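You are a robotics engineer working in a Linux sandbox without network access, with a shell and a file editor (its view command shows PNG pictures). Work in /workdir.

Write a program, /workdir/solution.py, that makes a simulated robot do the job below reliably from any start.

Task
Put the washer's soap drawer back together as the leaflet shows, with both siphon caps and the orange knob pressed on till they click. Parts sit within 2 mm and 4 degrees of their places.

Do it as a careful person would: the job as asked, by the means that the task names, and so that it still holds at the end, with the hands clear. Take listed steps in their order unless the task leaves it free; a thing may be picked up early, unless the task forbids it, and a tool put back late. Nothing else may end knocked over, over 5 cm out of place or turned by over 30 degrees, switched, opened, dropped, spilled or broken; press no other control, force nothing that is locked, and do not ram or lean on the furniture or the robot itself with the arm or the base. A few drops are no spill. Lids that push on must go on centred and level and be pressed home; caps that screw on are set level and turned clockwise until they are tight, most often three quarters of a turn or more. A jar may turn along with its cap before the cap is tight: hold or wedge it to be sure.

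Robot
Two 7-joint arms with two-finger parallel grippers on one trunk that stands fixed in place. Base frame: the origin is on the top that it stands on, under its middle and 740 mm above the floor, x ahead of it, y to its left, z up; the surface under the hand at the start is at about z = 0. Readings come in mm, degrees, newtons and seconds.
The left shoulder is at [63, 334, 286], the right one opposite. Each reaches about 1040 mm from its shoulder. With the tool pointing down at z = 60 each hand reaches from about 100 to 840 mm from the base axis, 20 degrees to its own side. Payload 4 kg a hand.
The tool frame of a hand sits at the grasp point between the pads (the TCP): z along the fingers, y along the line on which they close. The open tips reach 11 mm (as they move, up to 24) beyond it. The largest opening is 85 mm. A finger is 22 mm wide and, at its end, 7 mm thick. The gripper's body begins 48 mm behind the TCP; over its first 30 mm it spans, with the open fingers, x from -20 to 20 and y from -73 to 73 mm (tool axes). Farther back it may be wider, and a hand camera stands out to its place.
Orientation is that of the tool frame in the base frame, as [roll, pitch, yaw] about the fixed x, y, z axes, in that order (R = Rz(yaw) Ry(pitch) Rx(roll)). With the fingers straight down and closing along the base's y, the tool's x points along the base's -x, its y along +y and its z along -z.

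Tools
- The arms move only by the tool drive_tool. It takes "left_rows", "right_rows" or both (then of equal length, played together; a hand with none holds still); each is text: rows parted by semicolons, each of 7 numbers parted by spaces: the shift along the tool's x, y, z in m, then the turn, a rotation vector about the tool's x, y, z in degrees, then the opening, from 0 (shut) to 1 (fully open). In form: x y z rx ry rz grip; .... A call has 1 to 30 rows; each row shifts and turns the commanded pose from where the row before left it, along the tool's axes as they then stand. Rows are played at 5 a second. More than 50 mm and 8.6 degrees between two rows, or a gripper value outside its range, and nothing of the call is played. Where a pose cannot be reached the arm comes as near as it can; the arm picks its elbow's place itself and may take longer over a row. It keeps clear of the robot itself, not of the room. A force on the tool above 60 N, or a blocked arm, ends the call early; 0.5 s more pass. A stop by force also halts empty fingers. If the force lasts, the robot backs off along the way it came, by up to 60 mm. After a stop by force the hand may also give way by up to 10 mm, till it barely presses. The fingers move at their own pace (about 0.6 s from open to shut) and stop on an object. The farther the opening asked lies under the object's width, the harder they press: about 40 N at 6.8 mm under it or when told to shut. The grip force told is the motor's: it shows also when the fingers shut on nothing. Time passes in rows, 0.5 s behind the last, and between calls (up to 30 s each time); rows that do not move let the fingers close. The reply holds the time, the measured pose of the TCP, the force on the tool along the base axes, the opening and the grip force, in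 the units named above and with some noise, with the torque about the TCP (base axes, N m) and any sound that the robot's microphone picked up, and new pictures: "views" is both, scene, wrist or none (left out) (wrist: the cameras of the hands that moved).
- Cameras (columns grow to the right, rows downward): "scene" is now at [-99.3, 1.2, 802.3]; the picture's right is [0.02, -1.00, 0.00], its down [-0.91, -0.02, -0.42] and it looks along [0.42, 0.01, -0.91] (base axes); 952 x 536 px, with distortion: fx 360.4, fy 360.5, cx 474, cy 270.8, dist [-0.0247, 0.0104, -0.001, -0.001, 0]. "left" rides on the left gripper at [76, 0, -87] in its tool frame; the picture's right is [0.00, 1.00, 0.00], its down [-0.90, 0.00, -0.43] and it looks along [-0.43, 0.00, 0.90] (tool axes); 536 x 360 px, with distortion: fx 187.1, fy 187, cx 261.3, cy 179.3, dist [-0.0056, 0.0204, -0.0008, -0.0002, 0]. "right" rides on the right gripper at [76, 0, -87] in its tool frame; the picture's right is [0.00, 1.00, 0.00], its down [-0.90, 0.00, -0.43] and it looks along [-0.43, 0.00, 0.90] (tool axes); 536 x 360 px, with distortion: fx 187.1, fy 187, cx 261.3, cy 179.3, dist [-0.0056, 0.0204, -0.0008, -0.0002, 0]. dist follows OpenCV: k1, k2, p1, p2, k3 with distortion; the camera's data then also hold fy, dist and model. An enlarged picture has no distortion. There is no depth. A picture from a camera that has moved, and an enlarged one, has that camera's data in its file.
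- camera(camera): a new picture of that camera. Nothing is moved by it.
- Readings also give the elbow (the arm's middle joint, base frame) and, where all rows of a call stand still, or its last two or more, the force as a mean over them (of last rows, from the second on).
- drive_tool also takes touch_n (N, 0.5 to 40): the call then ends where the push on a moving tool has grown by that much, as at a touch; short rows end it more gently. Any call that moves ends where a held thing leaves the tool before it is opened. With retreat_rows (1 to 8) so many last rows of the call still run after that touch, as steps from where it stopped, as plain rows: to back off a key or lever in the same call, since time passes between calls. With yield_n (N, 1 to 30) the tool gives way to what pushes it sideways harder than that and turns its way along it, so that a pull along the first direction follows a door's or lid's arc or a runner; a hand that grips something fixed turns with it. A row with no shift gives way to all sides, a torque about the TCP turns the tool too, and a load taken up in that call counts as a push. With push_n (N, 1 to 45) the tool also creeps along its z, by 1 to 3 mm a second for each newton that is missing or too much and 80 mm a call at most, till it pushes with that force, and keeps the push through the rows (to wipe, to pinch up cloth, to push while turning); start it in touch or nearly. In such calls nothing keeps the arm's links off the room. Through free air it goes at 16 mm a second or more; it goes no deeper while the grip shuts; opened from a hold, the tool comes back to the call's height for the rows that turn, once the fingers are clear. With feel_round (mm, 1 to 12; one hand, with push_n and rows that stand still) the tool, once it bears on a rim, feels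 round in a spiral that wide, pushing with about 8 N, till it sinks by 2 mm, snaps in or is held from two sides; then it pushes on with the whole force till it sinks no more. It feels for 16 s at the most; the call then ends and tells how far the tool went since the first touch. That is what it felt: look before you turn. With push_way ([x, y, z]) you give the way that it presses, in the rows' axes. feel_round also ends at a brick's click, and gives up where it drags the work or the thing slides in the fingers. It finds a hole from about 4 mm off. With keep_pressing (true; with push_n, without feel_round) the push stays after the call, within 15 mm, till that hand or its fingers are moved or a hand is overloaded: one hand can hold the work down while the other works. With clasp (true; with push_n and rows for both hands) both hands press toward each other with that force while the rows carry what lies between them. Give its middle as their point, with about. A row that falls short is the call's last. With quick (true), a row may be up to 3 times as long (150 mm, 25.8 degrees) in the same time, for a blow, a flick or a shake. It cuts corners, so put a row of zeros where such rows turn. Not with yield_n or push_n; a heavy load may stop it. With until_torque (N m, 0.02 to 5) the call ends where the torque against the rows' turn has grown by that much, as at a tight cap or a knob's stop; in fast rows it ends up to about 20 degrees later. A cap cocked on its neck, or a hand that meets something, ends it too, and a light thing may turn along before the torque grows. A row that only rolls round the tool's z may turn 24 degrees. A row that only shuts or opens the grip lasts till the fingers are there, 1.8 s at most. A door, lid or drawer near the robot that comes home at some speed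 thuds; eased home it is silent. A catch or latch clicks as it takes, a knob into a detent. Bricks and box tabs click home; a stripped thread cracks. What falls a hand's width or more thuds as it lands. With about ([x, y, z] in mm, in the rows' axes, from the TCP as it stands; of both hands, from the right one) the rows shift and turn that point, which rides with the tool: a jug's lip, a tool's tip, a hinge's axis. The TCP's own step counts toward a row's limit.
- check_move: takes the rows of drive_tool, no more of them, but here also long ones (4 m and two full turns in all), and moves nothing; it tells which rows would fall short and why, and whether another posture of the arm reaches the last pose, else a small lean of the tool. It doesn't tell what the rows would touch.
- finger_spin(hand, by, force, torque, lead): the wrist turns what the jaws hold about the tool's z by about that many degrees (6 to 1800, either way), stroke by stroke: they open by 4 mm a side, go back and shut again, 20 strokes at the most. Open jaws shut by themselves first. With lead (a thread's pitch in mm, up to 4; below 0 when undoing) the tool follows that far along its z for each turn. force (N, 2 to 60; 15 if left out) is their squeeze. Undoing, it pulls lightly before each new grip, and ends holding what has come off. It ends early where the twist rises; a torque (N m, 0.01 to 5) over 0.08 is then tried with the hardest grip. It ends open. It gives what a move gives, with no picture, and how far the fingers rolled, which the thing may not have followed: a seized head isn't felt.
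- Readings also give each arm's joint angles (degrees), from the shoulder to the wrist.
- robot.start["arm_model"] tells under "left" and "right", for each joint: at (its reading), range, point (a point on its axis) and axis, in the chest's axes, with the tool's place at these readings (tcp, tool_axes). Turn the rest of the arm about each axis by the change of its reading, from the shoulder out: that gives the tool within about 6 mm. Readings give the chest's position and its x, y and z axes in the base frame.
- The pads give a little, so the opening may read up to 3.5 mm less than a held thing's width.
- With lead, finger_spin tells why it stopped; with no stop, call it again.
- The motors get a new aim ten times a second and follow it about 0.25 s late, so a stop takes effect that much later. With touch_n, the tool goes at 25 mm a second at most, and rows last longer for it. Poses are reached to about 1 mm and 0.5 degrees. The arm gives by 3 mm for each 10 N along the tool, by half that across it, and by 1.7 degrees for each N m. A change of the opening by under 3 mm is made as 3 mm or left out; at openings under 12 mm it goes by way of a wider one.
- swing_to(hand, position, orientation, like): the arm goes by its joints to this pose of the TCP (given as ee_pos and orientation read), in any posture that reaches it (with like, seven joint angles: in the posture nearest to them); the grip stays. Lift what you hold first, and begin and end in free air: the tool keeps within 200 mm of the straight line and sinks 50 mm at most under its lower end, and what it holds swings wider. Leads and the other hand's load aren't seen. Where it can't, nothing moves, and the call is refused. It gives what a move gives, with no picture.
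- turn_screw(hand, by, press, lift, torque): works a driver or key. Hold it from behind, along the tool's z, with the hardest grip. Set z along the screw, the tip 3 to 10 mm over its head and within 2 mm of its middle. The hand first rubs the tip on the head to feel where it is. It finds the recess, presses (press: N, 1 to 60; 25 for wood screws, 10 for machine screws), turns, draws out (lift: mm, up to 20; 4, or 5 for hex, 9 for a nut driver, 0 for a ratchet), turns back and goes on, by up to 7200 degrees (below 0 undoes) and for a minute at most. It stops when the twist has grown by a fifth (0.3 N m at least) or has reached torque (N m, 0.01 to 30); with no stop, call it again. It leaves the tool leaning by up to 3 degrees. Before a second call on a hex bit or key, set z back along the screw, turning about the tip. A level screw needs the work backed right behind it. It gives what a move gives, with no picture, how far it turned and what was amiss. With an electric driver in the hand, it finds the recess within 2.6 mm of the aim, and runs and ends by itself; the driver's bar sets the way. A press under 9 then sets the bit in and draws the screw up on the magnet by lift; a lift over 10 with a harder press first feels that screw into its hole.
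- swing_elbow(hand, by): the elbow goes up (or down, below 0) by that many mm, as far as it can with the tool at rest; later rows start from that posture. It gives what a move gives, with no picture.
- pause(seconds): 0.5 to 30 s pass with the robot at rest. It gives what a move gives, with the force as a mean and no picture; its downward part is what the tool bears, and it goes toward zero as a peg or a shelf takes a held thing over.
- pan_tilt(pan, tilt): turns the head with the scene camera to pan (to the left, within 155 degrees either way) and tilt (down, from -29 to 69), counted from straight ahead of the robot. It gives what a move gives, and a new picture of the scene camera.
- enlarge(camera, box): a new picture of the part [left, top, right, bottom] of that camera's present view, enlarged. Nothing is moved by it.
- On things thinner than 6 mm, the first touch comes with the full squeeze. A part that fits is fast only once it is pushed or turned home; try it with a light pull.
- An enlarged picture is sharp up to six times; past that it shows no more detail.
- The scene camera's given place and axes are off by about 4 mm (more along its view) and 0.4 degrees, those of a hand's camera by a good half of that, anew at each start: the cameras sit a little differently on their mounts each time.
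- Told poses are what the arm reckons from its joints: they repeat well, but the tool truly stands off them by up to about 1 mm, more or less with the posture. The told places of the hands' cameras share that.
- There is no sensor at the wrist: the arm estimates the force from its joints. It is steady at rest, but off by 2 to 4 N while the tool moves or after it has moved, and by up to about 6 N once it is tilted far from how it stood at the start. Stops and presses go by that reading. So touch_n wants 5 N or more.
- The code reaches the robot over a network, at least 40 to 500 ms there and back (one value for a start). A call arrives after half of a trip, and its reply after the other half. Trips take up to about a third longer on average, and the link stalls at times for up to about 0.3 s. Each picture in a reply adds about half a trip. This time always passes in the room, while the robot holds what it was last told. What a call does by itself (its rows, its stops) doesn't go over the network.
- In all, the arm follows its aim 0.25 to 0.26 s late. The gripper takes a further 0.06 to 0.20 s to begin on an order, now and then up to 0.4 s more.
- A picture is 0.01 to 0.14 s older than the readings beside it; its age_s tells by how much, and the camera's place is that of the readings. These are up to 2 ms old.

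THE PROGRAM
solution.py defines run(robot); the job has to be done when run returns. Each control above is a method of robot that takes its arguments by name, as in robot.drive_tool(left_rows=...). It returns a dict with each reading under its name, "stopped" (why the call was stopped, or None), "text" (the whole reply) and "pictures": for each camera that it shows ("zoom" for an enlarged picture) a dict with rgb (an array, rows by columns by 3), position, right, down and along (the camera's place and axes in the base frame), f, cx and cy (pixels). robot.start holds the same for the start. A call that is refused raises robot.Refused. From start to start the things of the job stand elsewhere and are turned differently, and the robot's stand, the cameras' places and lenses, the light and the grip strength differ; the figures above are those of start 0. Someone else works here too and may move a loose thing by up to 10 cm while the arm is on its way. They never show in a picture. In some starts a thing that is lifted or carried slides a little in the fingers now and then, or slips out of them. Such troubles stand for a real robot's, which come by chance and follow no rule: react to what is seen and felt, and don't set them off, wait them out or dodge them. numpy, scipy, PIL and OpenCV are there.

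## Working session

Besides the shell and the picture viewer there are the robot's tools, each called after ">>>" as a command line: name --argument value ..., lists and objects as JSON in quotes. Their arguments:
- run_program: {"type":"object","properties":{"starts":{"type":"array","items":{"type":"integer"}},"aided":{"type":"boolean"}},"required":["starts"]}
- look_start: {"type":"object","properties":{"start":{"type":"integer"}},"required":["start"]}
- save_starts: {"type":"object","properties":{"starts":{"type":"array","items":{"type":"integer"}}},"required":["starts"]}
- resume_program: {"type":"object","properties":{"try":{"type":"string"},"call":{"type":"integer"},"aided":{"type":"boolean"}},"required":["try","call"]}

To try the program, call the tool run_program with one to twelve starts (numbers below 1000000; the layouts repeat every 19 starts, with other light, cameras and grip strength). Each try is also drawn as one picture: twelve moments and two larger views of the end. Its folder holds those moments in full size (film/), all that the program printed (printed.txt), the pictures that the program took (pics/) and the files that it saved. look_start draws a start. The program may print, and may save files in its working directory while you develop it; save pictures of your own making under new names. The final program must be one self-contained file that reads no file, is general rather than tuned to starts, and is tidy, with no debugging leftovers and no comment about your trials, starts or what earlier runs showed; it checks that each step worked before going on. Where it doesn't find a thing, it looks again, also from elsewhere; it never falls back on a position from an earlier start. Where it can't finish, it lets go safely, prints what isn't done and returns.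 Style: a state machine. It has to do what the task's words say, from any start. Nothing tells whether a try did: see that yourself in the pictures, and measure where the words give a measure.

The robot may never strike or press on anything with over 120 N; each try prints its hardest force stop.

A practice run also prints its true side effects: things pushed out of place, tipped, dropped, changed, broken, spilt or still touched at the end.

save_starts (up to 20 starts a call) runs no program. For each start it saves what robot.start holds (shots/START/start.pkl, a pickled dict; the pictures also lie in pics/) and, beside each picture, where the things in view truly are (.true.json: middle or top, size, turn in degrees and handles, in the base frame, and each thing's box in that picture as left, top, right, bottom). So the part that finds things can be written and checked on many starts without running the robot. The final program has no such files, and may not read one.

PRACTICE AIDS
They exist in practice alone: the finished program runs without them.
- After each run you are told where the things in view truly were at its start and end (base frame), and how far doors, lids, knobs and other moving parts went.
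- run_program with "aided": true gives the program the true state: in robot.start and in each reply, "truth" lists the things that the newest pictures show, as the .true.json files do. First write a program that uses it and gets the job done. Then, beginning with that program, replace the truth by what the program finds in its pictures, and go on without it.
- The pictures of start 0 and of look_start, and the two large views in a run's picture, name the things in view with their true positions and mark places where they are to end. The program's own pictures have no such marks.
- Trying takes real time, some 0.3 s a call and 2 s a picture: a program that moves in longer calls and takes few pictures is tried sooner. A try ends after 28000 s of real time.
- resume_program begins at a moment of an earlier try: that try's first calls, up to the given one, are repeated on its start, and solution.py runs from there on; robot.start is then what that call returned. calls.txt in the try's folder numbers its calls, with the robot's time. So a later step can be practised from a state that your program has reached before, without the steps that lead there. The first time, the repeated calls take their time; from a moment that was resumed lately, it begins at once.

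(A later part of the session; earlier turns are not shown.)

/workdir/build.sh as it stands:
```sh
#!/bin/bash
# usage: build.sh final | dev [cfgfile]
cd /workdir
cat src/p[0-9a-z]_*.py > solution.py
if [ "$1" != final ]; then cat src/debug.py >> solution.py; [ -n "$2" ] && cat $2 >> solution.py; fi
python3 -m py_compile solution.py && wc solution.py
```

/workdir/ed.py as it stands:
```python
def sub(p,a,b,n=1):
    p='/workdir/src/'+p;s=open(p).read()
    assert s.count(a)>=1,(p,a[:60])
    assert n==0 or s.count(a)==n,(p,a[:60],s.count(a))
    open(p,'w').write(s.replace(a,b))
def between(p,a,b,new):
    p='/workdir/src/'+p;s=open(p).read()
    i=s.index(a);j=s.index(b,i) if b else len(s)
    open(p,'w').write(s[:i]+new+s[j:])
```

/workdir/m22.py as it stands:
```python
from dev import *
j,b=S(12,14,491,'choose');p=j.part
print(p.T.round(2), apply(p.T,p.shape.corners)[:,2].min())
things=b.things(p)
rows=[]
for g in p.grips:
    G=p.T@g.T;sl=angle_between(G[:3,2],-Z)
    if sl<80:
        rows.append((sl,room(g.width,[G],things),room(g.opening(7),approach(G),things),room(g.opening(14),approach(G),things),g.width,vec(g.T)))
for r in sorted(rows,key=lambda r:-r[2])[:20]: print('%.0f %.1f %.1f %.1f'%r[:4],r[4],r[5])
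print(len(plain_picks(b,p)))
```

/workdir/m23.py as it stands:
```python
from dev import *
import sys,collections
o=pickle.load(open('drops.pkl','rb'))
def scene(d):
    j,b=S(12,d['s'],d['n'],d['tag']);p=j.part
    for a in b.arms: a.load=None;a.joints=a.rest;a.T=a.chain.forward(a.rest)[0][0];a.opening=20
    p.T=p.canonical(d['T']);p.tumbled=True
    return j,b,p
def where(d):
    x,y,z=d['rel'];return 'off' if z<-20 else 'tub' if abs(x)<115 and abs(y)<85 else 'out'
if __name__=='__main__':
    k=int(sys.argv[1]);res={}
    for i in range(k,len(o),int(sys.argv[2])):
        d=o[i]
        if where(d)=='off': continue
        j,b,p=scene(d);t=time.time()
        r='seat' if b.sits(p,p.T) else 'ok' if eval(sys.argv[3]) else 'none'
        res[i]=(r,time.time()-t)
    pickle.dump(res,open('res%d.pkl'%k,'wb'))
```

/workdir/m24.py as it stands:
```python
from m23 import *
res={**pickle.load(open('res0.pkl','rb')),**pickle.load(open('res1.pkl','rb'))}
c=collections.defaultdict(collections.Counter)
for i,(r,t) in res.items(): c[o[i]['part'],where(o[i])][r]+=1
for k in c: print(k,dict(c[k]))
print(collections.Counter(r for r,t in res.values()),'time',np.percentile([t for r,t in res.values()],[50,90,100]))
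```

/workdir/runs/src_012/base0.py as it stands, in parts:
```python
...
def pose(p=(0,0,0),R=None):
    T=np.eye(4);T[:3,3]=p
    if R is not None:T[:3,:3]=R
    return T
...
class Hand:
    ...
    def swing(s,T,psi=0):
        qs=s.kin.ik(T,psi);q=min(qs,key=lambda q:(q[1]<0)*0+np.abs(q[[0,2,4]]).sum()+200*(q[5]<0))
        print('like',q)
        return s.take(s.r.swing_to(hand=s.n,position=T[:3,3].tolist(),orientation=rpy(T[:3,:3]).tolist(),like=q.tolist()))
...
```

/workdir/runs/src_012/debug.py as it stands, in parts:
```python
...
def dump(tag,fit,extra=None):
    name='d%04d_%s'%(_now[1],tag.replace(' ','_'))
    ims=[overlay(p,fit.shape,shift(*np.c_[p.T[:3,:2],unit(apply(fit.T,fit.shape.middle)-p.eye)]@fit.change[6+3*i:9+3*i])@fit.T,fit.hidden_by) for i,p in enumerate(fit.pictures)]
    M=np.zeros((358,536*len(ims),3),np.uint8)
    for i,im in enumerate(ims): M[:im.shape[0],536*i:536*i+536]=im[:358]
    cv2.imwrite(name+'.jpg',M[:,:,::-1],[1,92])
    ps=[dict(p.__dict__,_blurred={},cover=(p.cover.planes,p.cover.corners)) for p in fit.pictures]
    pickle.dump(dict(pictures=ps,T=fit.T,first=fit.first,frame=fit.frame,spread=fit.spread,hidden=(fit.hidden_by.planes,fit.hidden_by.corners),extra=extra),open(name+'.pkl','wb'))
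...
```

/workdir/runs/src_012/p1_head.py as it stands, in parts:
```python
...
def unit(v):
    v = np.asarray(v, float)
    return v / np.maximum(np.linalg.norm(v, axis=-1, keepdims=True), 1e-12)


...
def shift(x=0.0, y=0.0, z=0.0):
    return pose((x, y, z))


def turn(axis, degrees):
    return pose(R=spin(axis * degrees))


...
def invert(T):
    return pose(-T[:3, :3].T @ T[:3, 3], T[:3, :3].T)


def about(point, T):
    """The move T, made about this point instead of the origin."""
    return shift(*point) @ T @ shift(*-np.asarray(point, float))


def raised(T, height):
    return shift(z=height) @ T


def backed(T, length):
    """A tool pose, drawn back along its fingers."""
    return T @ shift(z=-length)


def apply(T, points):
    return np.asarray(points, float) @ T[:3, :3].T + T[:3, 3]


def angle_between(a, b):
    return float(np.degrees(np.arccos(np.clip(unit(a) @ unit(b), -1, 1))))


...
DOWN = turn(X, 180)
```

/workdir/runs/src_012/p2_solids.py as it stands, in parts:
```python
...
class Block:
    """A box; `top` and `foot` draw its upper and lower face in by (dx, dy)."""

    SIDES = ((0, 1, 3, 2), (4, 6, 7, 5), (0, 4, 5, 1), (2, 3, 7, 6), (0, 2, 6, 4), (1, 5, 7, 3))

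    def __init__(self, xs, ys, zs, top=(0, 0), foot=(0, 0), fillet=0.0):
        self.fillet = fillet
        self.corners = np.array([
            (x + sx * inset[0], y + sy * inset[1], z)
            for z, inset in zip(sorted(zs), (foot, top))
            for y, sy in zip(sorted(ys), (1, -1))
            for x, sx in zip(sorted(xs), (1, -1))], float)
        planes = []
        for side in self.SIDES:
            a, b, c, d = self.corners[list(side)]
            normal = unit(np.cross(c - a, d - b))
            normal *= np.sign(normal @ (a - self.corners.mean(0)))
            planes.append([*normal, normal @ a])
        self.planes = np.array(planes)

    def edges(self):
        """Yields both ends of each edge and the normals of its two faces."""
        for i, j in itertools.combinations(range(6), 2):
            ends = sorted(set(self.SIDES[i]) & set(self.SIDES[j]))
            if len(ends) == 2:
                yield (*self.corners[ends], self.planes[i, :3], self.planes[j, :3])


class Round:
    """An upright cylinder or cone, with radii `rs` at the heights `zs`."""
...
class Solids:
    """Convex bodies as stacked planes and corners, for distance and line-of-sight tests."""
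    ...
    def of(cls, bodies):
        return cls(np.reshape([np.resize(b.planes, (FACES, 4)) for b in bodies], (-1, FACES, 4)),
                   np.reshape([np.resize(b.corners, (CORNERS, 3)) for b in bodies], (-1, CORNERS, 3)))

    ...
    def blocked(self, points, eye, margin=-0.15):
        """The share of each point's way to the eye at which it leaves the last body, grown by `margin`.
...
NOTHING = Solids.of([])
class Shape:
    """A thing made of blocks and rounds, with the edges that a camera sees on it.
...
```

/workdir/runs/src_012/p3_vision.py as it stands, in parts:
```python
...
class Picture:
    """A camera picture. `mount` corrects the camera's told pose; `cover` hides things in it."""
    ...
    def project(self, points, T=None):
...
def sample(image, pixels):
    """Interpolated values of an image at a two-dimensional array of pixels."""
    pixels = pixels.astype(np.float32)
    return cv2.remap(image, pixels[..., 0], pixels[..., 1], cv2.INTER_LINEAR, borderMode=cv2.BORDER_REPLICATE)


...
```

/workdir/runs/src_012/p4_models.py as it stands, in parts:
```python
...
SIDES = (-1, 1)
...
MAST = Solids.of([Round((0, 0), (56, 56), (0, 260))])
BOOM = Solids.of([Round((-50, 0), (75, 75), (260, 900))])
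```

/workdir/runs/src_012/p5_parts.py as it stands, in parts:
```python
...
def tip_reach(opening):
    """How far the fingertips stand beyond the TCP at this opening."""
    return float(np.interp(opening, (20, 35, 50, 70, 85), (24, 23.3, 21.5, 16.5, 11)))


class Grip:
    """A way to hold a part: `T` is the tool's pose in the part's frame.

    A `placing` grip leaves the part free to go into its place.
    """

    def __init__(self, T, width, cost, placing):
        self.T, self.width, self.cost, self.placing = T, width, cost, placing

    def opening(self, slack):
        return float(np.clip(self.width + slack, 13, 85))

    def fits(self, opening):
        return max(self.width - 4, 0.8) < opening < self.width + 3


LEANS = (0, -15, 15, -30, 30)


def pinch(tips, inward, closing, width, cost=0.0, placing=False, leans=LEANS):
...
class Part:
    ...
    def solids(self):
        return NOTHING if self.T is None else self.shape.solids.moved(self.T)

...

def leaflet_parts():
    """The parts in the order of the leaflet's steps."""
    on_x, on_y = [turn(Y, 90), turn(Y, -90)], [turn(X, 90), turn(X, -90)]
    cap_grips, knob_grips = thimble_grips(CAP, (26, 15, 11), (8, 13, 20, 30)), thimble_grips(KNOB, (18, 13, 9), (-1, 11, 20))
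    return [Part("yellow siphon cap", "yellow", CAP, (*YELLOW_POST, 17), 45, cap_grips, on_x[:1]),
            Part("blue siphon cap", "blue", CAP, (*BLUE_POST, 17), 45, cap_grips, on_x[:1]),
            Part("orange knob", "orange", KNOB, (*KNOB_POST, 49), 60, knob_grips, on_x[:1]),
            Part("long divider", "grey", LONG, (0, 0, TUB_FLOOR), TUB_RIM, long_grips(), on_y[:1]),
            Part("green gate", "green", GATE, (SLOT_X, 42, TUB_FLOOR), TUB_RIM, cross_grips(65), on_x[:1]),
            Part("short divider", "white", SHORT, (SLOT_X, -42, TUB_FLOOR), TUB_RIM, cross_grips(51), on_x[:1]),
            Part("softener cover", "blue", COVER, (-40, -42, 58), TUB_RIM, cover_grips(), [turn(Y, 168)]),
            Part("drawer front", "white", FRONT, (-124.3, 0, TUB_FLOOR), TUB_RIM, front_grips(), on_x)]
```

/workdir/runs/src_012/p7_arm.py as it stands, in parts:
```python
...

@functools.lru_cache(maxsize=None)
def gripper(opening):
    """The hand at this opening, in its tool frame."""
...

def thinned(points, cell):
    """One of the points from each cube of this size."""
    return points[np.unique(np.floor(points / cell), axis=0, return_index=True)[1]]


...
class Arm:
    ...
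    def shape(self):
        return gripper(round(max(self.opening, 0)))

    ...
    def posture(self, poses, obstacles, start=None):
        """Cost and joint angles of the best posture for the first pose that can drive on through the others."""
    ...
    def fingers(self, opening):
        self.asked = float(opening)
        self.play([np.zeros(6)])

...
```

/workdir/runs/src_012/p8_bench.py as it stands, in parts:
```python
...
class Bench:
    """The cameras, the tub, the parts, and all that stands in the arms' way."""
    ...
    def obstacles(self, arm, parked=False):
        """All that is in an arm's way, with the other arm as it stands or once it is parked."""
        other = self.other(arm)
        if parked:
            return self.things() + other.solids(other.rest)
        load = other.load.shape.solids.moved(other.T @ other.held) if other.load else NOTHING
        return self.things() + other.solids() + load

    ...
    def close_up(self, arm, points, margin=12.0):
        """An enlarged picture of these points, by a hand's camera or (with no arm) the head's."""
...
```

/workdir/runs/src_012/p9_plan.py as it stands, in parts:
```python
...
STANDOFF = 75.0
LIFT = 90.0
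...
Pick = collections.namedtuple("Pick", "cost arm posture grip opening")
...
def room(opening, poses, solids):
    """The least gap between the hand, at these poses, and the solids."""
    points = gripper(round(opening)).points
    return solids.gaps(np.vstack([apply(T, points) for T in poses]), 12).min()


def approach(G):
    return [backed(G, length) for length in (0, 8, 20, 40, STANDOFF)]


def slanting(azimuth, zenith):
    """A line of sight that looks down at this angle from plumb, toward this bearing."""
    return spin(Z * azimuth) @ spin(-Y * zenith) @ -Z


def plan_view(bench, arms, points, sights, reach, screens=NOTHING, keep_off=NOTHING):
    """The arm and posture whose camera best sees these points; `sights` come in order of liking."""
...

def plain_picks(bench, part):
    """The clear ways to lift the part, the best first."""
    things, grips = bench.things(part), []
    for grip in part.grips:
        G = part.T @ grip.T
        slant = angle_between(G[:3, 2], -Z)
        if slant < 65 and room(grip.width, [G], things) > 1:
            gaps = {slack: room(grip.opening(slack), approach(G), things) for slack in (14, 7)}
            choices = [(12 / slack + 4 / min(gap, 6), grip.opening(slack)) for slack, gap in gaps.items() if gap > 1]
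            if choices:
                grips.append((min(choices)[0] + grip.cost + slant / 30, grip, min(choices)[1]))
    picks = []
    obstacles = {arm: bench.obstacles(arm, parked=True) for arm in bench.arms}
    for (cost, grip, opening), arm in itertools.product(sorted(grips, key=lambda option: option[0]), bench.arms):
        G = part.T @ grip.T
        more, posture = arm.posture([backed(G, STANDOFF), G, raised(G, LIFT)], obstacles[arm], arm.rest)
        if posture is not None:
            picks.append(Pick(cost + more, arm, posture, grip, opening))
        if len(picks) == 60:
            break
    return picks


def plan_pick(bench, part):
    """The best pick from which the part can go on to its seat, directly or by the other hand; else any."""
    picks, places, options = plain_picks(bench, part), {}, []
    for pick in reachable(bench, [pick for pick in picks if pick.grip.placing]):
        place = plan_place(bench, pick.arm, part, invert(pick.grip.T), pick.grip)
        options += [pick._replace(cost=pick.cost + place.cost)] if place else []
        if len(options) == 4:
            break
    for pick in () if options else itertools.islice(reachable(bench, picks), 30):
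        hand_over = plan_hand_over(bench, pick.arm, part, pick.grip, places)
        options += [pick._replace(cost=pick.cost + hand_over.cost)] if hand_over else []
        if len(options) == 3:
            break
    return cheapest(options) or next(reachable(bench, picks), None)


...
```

View /workdir/v/a.png

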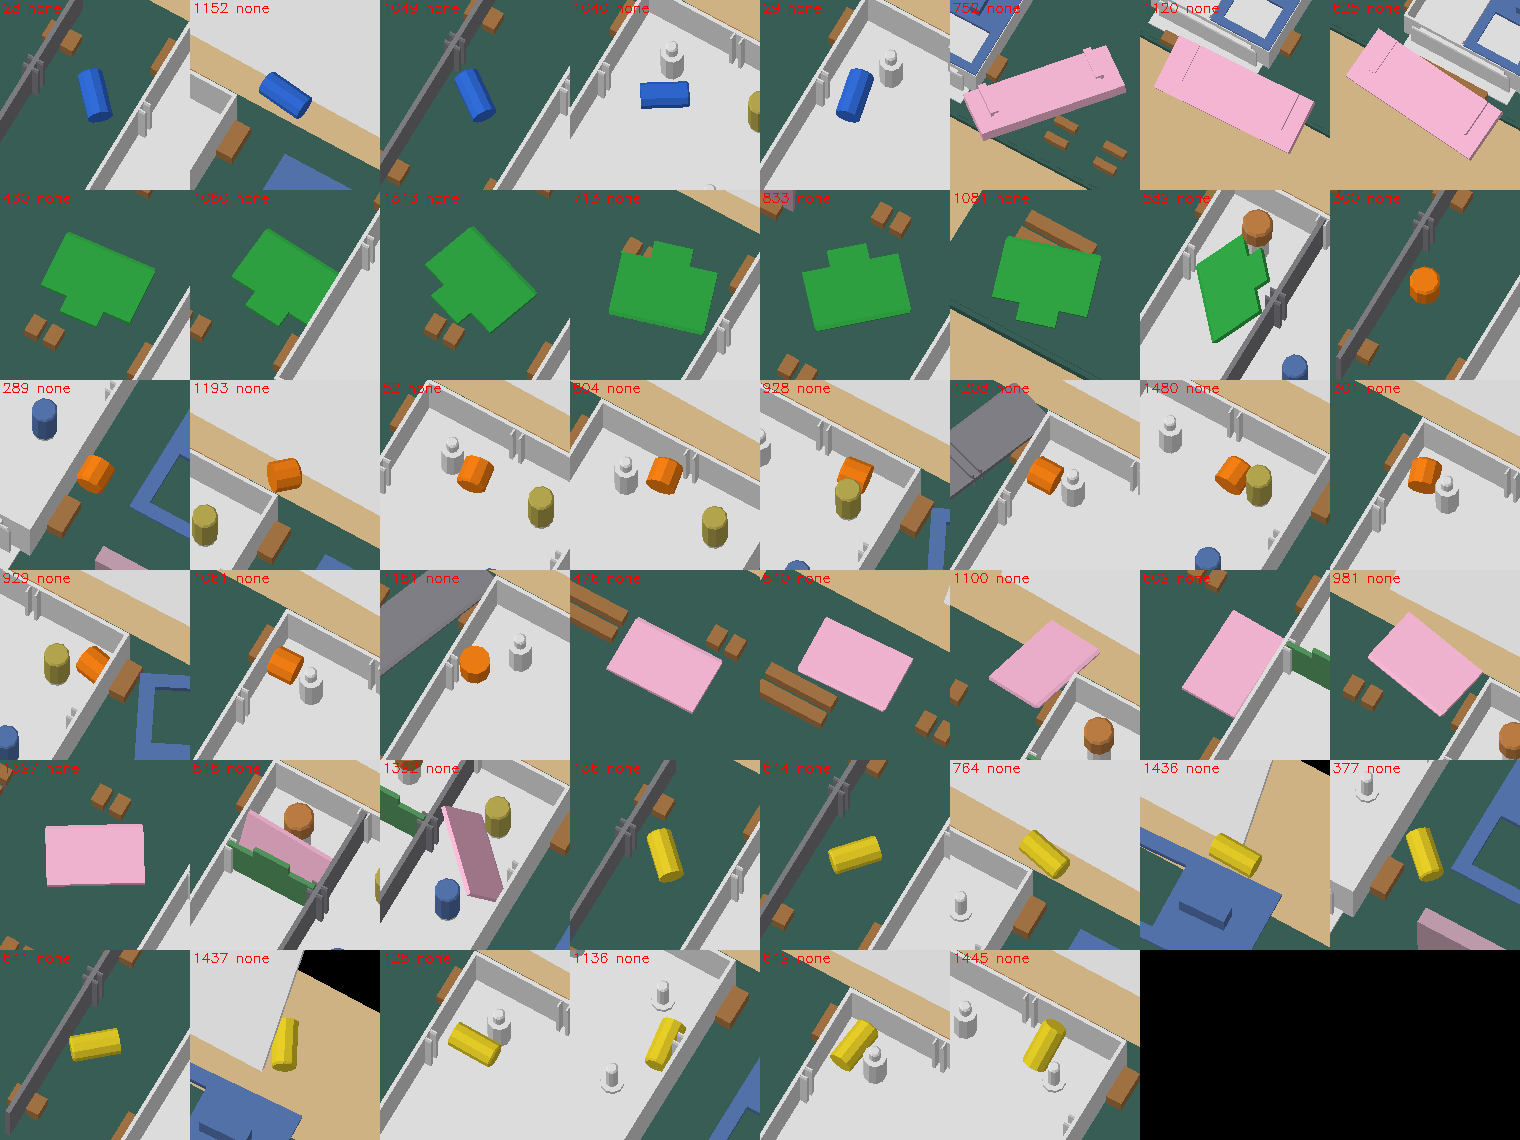

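```bash
cd /workdir && cat > cfg_hull.py <<'E'
def run(robot):
    b=Bench(robot);L,R=b.arms;out=[]
    for a in b.arms: a.swing(a.rest,b.obstacles(a)+Solids.of([Block((0,900),(-600,600),(-40,100))]))
    floor=Solids.of([Block((0,900),(-600,600),(-40,100))])+MAST+BOOM
    for yaw in (90,0):
        G=shift(350,-100,250)@turn(Z,yaw)@DOWN
        R.swing(R.posture([G],floor)[1],floor+L.solids())
        c=apply(G,(0,0,-25))
        if yaw:
            Rm=Rotation.align_vectors([-Y,-Z],[L.camera[:3,2],L.camera[:3,1]])[0].as_matrix()
            T=pose(c+Y*330-Rm@L.camera[:3,3],Rm)
            L.swing(L.posture([T],floor+R.solids())[1],floor+R.solids())
        for w in (0,30,60,85) if yaw else (30,):
            R.fingers(w);robot.pause(seconds=0.5)
            p=b.close_up(L,c,85);out.append((dict(p.__dict__,cover=None),R.T,R.opening))
    pickle.dump(out,open('hull.pkl','wb'))
E
./build.sh dev cfg_hull.py
```

```text
  2254  13274 112237 solution.py
```

>>> run_program --starts '[1]' --aided true

```text
start 1: the program crashed; ended at 20 s after 3 calls; force stops 0; side effects: none; picture: runs/013_start1/film.png
truly, at the start (base frame, mm): long grey divider middle [320.0, 215.0, 34.0], turned -90.0 degrees; short white divider middle [365.0, 325.0, 34.0], turned -90.0 degrees; green liquid gate middle [265.0, 325.0, 41.0], turned -90.0 degrees; blue softener cover middle [362.0, -135.0, 23.0], turned -90.0 degrees; white drawer front middle [222.0, -200.0, 45.0], turned -90.0 degrees; blue siphon cap middle [424.0, -358.0, 10.0], turned -94.0 degrees; yellow siphon cap middle [518.0, -335.0, 10.0], turned 172.0 degrees; orange release knob middle [377.0, -236.0, 20.0], turned 26.0 degrees; soap drawer leaflet middle [581.0, 54.0, 133.0], turned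 -92.0 degrees; soap drawer tub middle [319.0, 40.0, 37.0], turned -90.0 degrees; green work board middle [320.0, 40.0, 12.0], turned -90.0 degrees
truly, at the end (base frame, mm): long grey divider middle [320.0, 215.0, 34.0], turned -90.0 degrees; short white divider middle [365.0, 325.0, 34.0], turned -90.0 degrees; green liquid gate middle [265.0, 325.0, 41.0], turned -90.0 degrees; blue softener cover middle [362.0, -135.0, 23.0], turned -90.0 degrees; white drawer front middle [222.0, -200.0, 45.0], turned -90.0 degrees; blue siphon cap middle [424.0, -358.0, 10.0], turned -94.0 degrees; yellow siphon cap middle [518.0, -335.0, 10.0], turned 172.0 degrees; orange release knob middle [377.0, -236.0, 20.0], turned 26.0 degrees; soap drawer tub middle [319.0, 40.0, 37.0], turned -90.0 degrees; green work board middle [320.0, 40.0, 12.0], turned -90.0 degrees; soap drawer leaflet middle [581.0, 54.0, 133.0], turned -92.0 degrees
Traceback (most recent call last):
  File "solution.py", line 2250, in run
    L.swing(L.posture([T],floor+R.solids())[1],floor+R.solids())
    ~~~~~~~^^^^^^^^^^^^^^^^^^^^^^^^^^^^^^^^^^^^^^^^^^^^^^^^^^^^^
  File "solution.py", line 1232, in swing
    if self.stands_at(goal):
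       ~~~~~~~~~~~~~~^^^^^^
  File "solution.py", line 1136, in stands_at
    tools, balls = self.chain.forward([self.joints, posture])
                   ~~~~~~~~~~~~~~~~~~^^^^^^^^^^^^^^^^^^^^^^^^
  File "solution.py", line 1064, in forward
    postures = np.atleast_2d(postures)
ValueError: setting an array element with a sequence. The requested array has an inhomogeneous shape after 1 dimensions. The detected shape was (2,) + inhomogeneous part.
```

```bash
cd /workdir && cat > cfg_hull.py <<'E'
def run(robot):
    b=Bench(robot);L,R=b.arms;out=[]
    floor=Solids.of([Block((0,900),(-600,600),(-40,100))])+MAST+BOOM
    for a in b.arms: a.swing(a.rest,b.obstacles(a)+floor)
    for yaw in (-90,0):
        G=shift(350,-130,260)@turn(Z,yaw)@DOWN
        R.swing(R.posture([G],floor)[1],floor+L.solids())
        c=apply(G,(0,0,-25))
        if yaw:
            R.load=b.parts[2];R.held=np.eye(4)
            v=plan_view(b,[L],c[None],[slanting(-90,z) for z in(90,85,80,75)],300,keep_off=floor);R.load=None
            L.swing(v.posture,floor+R.solids())
        for w in (0,30,60,85) if yaw else (30,):
            R.fingers(w);robot.pause(seconds=0.5)
            p=b.close_up(L,c,85);out.append((dict(p.__dict__,cover=None),R.T,R.opening))
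    pickle.dump(out,open('hull.pkl','wb'))
E
./build.sh dev cfg_hull.py
```

```text
  2254  13277 112184 solution.py
```

>>> run_program --starts '[1]' --aided true

```text
start 1: the program ran to its end; ended at 46 s after 20 calls; force stops 0; side effects: none; picture: runs/014_start1/film.png
truly, at the start (base frame, mm): long grey divider middle [320.0, 215.0, 34.0], turned -90.0 degrees; short white divider middle [365.0, 325.0, 34.0], turned -90.0 degrees; green liquid gate middle [265.0, 325.0, 41.0], turned -90.0 degrees; blue softener cover middle [362.0, -135.0, 23.0], turned -90.0 degrees; white drawer front middle [222.0, -200.0, 45.0], turned -90.0 degrees; blue siphon cap middle [424.0, -358.0, 10.0], turned -94.0 degrees; yellow siphon cap middle [518.0, -335.0, 10.0], turned 172.0 degrees; orange release knob middle [377.0, -236.0, 20.0], turned 26.0 degrees; soap drawer leaflet middle [581.0, 54.0, 133.0], turned -92.0 degrees; soap drawer tub middle [319.0, 40.0, 37.0], turned -90.0 degrees; green work board middle [320.0, 40.0, 12.0], turned -90.0 degrees
truly, at the end (base frame, mm): long grey divider middle [320.0, 215.0, 34.0], turned -90.0 degrees; short white divider middle [365.0, 325.0, 34.0], turned -90.0 degrees; green liquid gate middle [265.0, 325.0, 41.0], turned -90.0 degrees; blue softener cover middle [362.0, -135.0, 23.0], turned -90.0 degrees; white drawer front middle [222.0, -200.0, 45.0], turned -90.0 degrees; blue siphon cap middle [424.0, -358.0, 10.0], turned -94.0 degrees; yellow siphon cap middle [518.0, -335.0, 10.0], turned 172.0 degrees; orange release knob middle [377.0, -236.0, 20.0], turned 26.0 degrees; soap drawer tub middle [319.0, 40.0, 37.0], turned -90.0 degrees; green work board middle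 [320.0, 40.0, 12.0], turned -90.0 degrees; soap drawer leaflet middle [581.0, 54.0, 133.0], turned -92.0 degrees
```

```bash
cd /workdir && cat > m25.py <<'E'
from dev import *
ims=[]
for x,T,w in pickle.load(open('runs/014_start1/hull.pkl','rb')):
    p=Picture.__new__(Picture);p.__dict__.update(x);p.cover=NOTHING
    p.rgb=(255*(p.rgb/255.)**.5).astype(np.uint8)
    k=2;im=cv2.resize(p.rgb,None,fx=k,fy=k,interpolation=cv2.INTER_CUBIC)
    for u in p.project(apply(T,gripper(round(max(w,0))).points)):
        cv2.circle(im,tuple(np.rint(((u+.5)*k-.5)*8).astype(int).tolist()),8,(255,0,0),-1,cv2.LINE_AA,3)
    ims.append(im[:,150:-150]);print(w,apply(invert(T),p.eye))
cv2.imwrite('v/a.png',np.vstack([np.hstack(ims[:2]),np.hstack([ims[2],ims[4]])])[:,:,::-1])
E
python3 m25.py
```

```text
0.0 [-301.55   -1.37  -25.12]
30.1 [-301.51   -1.37  -25.75]
60.0 [-301.51   -1.37  -25.65]
84.8 [-301.21   -1.37  -25.65]
30.4 [   1.38 -301.11  -25.75]
```

View /workdir/v/a.png

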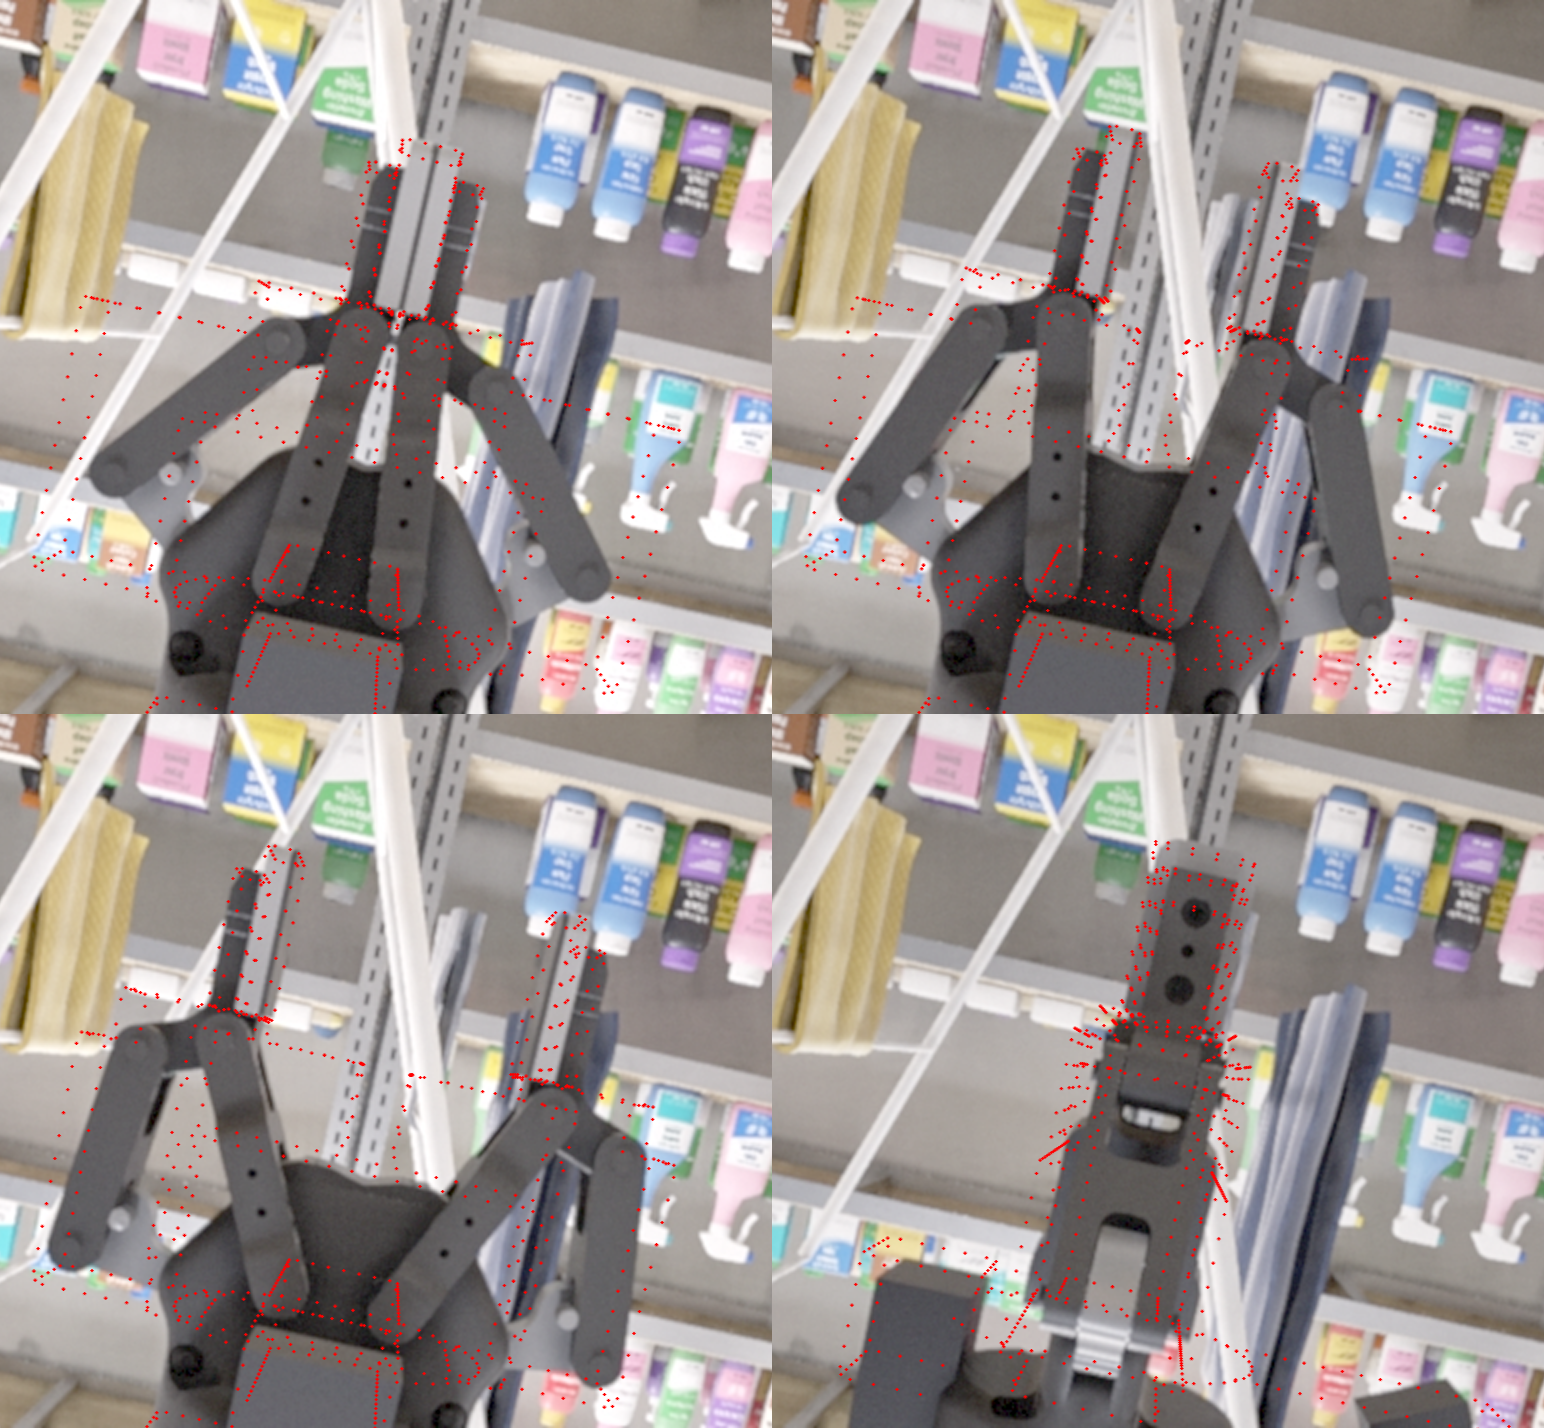

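```bash
cd /workdir && cat > m26.py <<'E'
from dev import *
ims=[];k=4.5
for x,T,w in pickle.load(open('runs/014_start1/hull.pkl','rb'))[:4]:
    p=Picture.__new__(Picture);p.__dict__.update(x)
    y,z=np.meshgrid(np.arange(0,85,1/k),np.arange(30,-105,-1/k))
    im=sum(sample((255*(p.rgb/255.)**.5).astype(np.float32),p.project(apply(T,np.stack([0*y-13.5,s*y,z],-1))))for s in(1,)).astype(np.uint8)
    for v in range(0,85,10): im[::4,int(v*k)]=(255,0,0);cv2.putText(im,str(v),(int(v*k),10),0,.35,(255,0,0))
    for v in range(30,-105,-10): im[int((30-v)*k),::4]=(255,0,0);cv2.putText(im,str(v),(355,int((30-v)*k)),0,.35,(255,0,0))
    ims.append(im)
cv2.imwrite('v/a.png',np.hstack(ims)[:,:,::-1])
E
python3 m26.py
```

```text
(no output)
```

View /workdir/v/a.png

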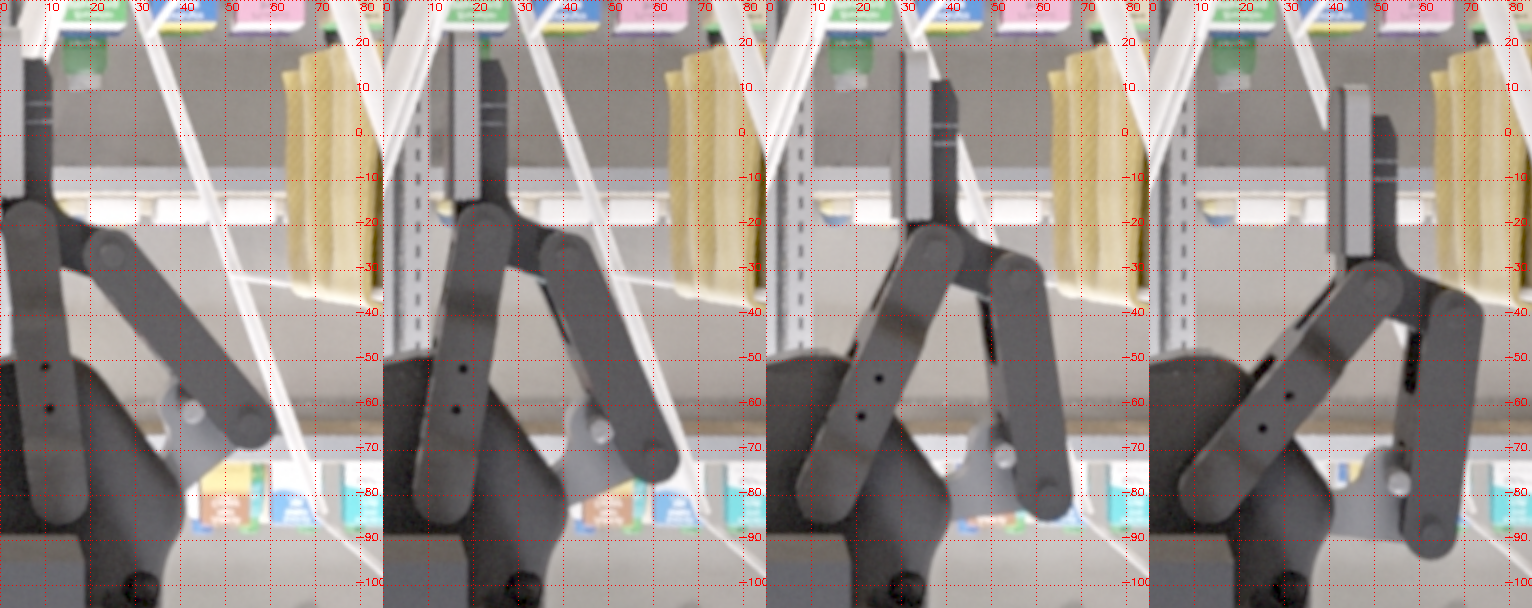

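```bash
cd /workdir && python3 - <<'E'
from ed import *
sub('p2_solids.py','''    """A box; `top` and `foot` draw its upper and lower face in by (dx, dy)."""''','''    """A box in the frame `T`; `top` and `foot` draw its upper and lower face in by (dx, dy)."""''')
sub('p2_solids.py','''fillet=0.0):
        self.fillet = fillet
        self.corners = np.array([''','''fillet=0.0, T=np.eye(4)):
        self.fillet = fillet
        self.corners = apply(T, [''')
sub('p2_solids.py','''zip(sorted(xs), (1, -1))], float)''','''zip(sorted(xs), (1, -1))])''')
between('p7_arm.py','@functools.lru_cache(maxsize=None)\ndef gripper','def thinned','''def link(a, b, half, taper=0.0):
    """A link of a finger, between two pins given as (y, z)."""
    a, b = np.r_[0, a], np.r_[0, b]
    z = unit(b - a)
    return Block((-half, half), (-6.3, 6.3), (-4.5, np.linalg.norm(b - a) + 4.5), top=(taper, 0),
                 T=pose(a, np.stack([X, np.cross(z, X), z], 1)))


@functools.lru_cache(maxsize=None)
def gripper(opening):
    """The hand at this opening, in its tool frame."""
    h, t = opening / 2, tip_reach(opening)
    bodies = [Block((-20, 20), (-42, 42), (-80, -48), top=(0, 22)), Block((-20, 20), (-42, 42), (-90, -80)),
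              Block((-58, -30), (-15, 15), (-110, -80)), Block((20, 102), (-18, 18), (-120, -90)),
              Block((0, 78), (-47, 47), (-190, -142)),
              Round((0, 0), (46, 46), (-310, -142)), Round((0, 0), (38, 38), (-142, -90))]
    crank = np.array([np.interp(opening, (0, 30, 60, 85), v) for v in ((56, 61, 63, 63), (-64, -72, -80, -89))])
    for s in SIDES:
        root, inner, outer, elbow, drive = np.array([(13, -80), (h + 7.5, t - 44.5), (h + 26, t - 51), crank, (35, -81)]) * (s, 1)
        bodies += [Block((-11, 11), (s * h, s * (h + 7)), (t - 37.5, t)),
                   Block((-8, 8), (s * (h + 7), s * (h + 13)), (t - 40, t - 6)),
                   link(root, inner, 19.5, 5), link(inner, outer, 14), link(elbow, outer, 14), link(drive, elbow, 14)]
    return Shape(bodies, spacing=4.0)


''')
between('p5_parts.py','class Grip:','LEANS =','''class Grip:
    """A way to hold a part: `T` is the tool's pose in the part's frame.

    A `placing` grip leaves the part free to go into its place. With a `skew`, the
    fingers come round the part askew, `span` apart, and turn it as they shut.
    """

    def __init__(self, T, width, cost, placing, skew=np.eye(4), span=None):
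        self.T, self.width, self.cost, self.placing = T, width, cost, placing
        self.skew, self.entry, self.span = skew, T @ skew, span or width

    def opening(self, slack):
        return float(np.clip(self.width + slack, 13, 85))

    def fits(self, opening):
        return max(self.width - 4, 0.8) < opening < self.span + 3


''')
sub('p5_parts.py','''def leaflet_parts():''','''def rough_grips(part):
    """Endless variations on the grips of a part, for when none of them has room; None for one that is no use."""
    random = np.random.default_rng()
    pad = np.array([(x, 0, -z) for x in range(-12, 13, 4) for z in range(-1, 38, 3)])
    while True:
        grip = part.grips[random.integers(len(part.grips))]
        tip = Z * tip_reach(grip.width)
        aside, lean, roll, swivel, around = random.uniform(-1, 1, 5) * (4, 20, 30, 30, 180 * part.round)
        T = turn(Z, around) @ grip.T @ about(tip - 4 * Z, turn(Y, lean)) @ shift(aside)
        skew = about(tip - 4 * Z, turn(X, roll) @ turn(Z, swivel))
        entry = T @ skew
        if angle_between(part.T[:3, :3] @ entry[:3, 2], -Z) > 55:
            continue
        points = apply(entry, pad + tip)
        flanks = [1e4 * part.shape.solids.blocked(points, apply(entry, 1e4 * s * Y), 0).max() for s in SIDES]
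        fitting = grip.width - 1 < sum(flanks) < min(grip.width + 18, 80)
        yield Grip(T, grip.width, grip.cost + 3 + (abs(roll) + abs(swivel)) / 10, grip.placing,
                   skew @ shift(y=(flanks[1] - flanks[0]) / 2), sum(flanks)) if fitting else None


def leaflet_parts():''')
between('p9_plan.py','def plain_picks','def plan_pick','''def clear_picks(bench, part, grips):
    """The clear ways to lift the part with these grips."""
    things, itself, clear = bench.things(part), part.solids(), []
    for grip in grips:
        G = part.T @ grip.entry
        slant = angle_between(G[:3, 2], -Z)
        if slant > 65 or room(grip.span, [backed(G, 1)], things) < 1:
            continue
        choices = []
        for slack in (14, 7, 4):
            opening = grip.opening(grip.span - grip.width + slack)
            gap = room(opening, approach(backed(G, 1)), things)
            if gap > 1 and (grip.span == grip.width or room(opening, approach(G), itself) > 1):
                choices.append((12 / slack + 4 / min(gap, 6), opening))
        if choices:
            clear.append((min(choices)[0] + grip.cost + slant / 30, grip, min(choices)[1]))
    picks = []
    obstacles = {arm: bench.obstacles(arm, parked=True) for arm in bench.arms}
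    for (cost, grip, opening), arm in itertools.product(sorted(clear, key=lambda option: option[0]), bench.arms):
        G = part.T @ grip.entry
        more, posture = arm.posture([backed(G, STANDOFF), G, raised(G, LIFT)], obstacles[arm], arm.rest)
        if posture is not None:
            picks.append(Pick(cost + more, arm, posture, grip, opening))
        if len(picks) == 60:
            break
    return picks


''')
sub('p9_plan.py','''    picks, places, options = plain_picks(bench, part), {}, []
''','''    picks, places, options = clear_picks(bench, part, part.grips), {}, []
    if len(picks) < 10:
        picks += clear_picks(bench, part, filter(None, itertools.islice(rough_grips(part), 4000)))
''')
E
sed -i 's/plain_picks(b,p)/clear_picks(b,p,p.grips)/' m22.py; python3 m25.py >/dev/null; python3 m22.py | tail -1
cat > m27.py <<'E'
from m23 import *
import sys
k=int(sys.argv[1]);res=pickle.load(open('res%d.pkl'%k,'rb'))
for i,(r,t) in res.items():
    if r in sys.argv[2].split(','):
        j,b,p=scene(o[i]);t=time.time()
        r='ok2' if clear_picks(b,p,p.grips) else 'rough' if clear_picks(b,p,filter(None,itertools.islice(rough_grips(p),4000))) else 'none'
        res[i]=r,time.time()-t
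pickle.dump(res,open('res%d.pkl'%k,'wb'))
E
time (python3 m27.py 0 none & python3 m27.py 1 none; wait); python3 m24.py;python3 draw.py none
```

```text
0
('yellow siphon cap', 'out') {'ok2': 9, 'ok': 78, 'rough': 4, 'none': 1}
('yellow siphon cap', 'tub') {'ok': 44, 'rough': 3, 'ok2': 3, 'none': 2}
('blue siphon cap', 'out') {'ok': 88, 'ok2': 4, 'rough': 1}
('blue siphon cap', 'tub') {'ok': 52, 'rough': 3, 'ok2': 1, 'none': 1}
('orange knob', 'out') {'ok': 56, 'ok2': 3, 'rough': 3}
('orange knob', 'tub') {'rough': 5, 'ok': 15, 'none': 9, 'ok2': 4}
('long divider', 'out') {'ok': 59}
('green gate', 'tub') {'ok': 12, 'seat': 6, 'rough': 1, 'ok2': 1}
('green gate', 'out') {'ok': 40, 'ok2': 10, 'rough': 2}
('short divider', 'out') {'ok': 30, 'ok2': 10, 'rough': 2}
('short divider', 'tub') {'ok': 17, 'seat': 10, 'rough': 3}
('softener cover', 'tub') {'ok': 21, 'seat': 8}
('softener cover', 'out') {'ok': 43}
('drawer front', 'out') {'ok': 64, 'rough': 5, 'ok2': 1, 'seat': 1}
('long divider', 'tub') {'ok': 39, 'seat': 4}
('drawer front', 'tub') {'ok': 1}
Counter({'ok': 659, 'ok2': 46, 'rough': 32, 'seat': 29, 'none': 13}) time [ 0.61  1.9  19.88]
real	4m51.778s
user	8m56.134s
sys	0m0.210s
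```

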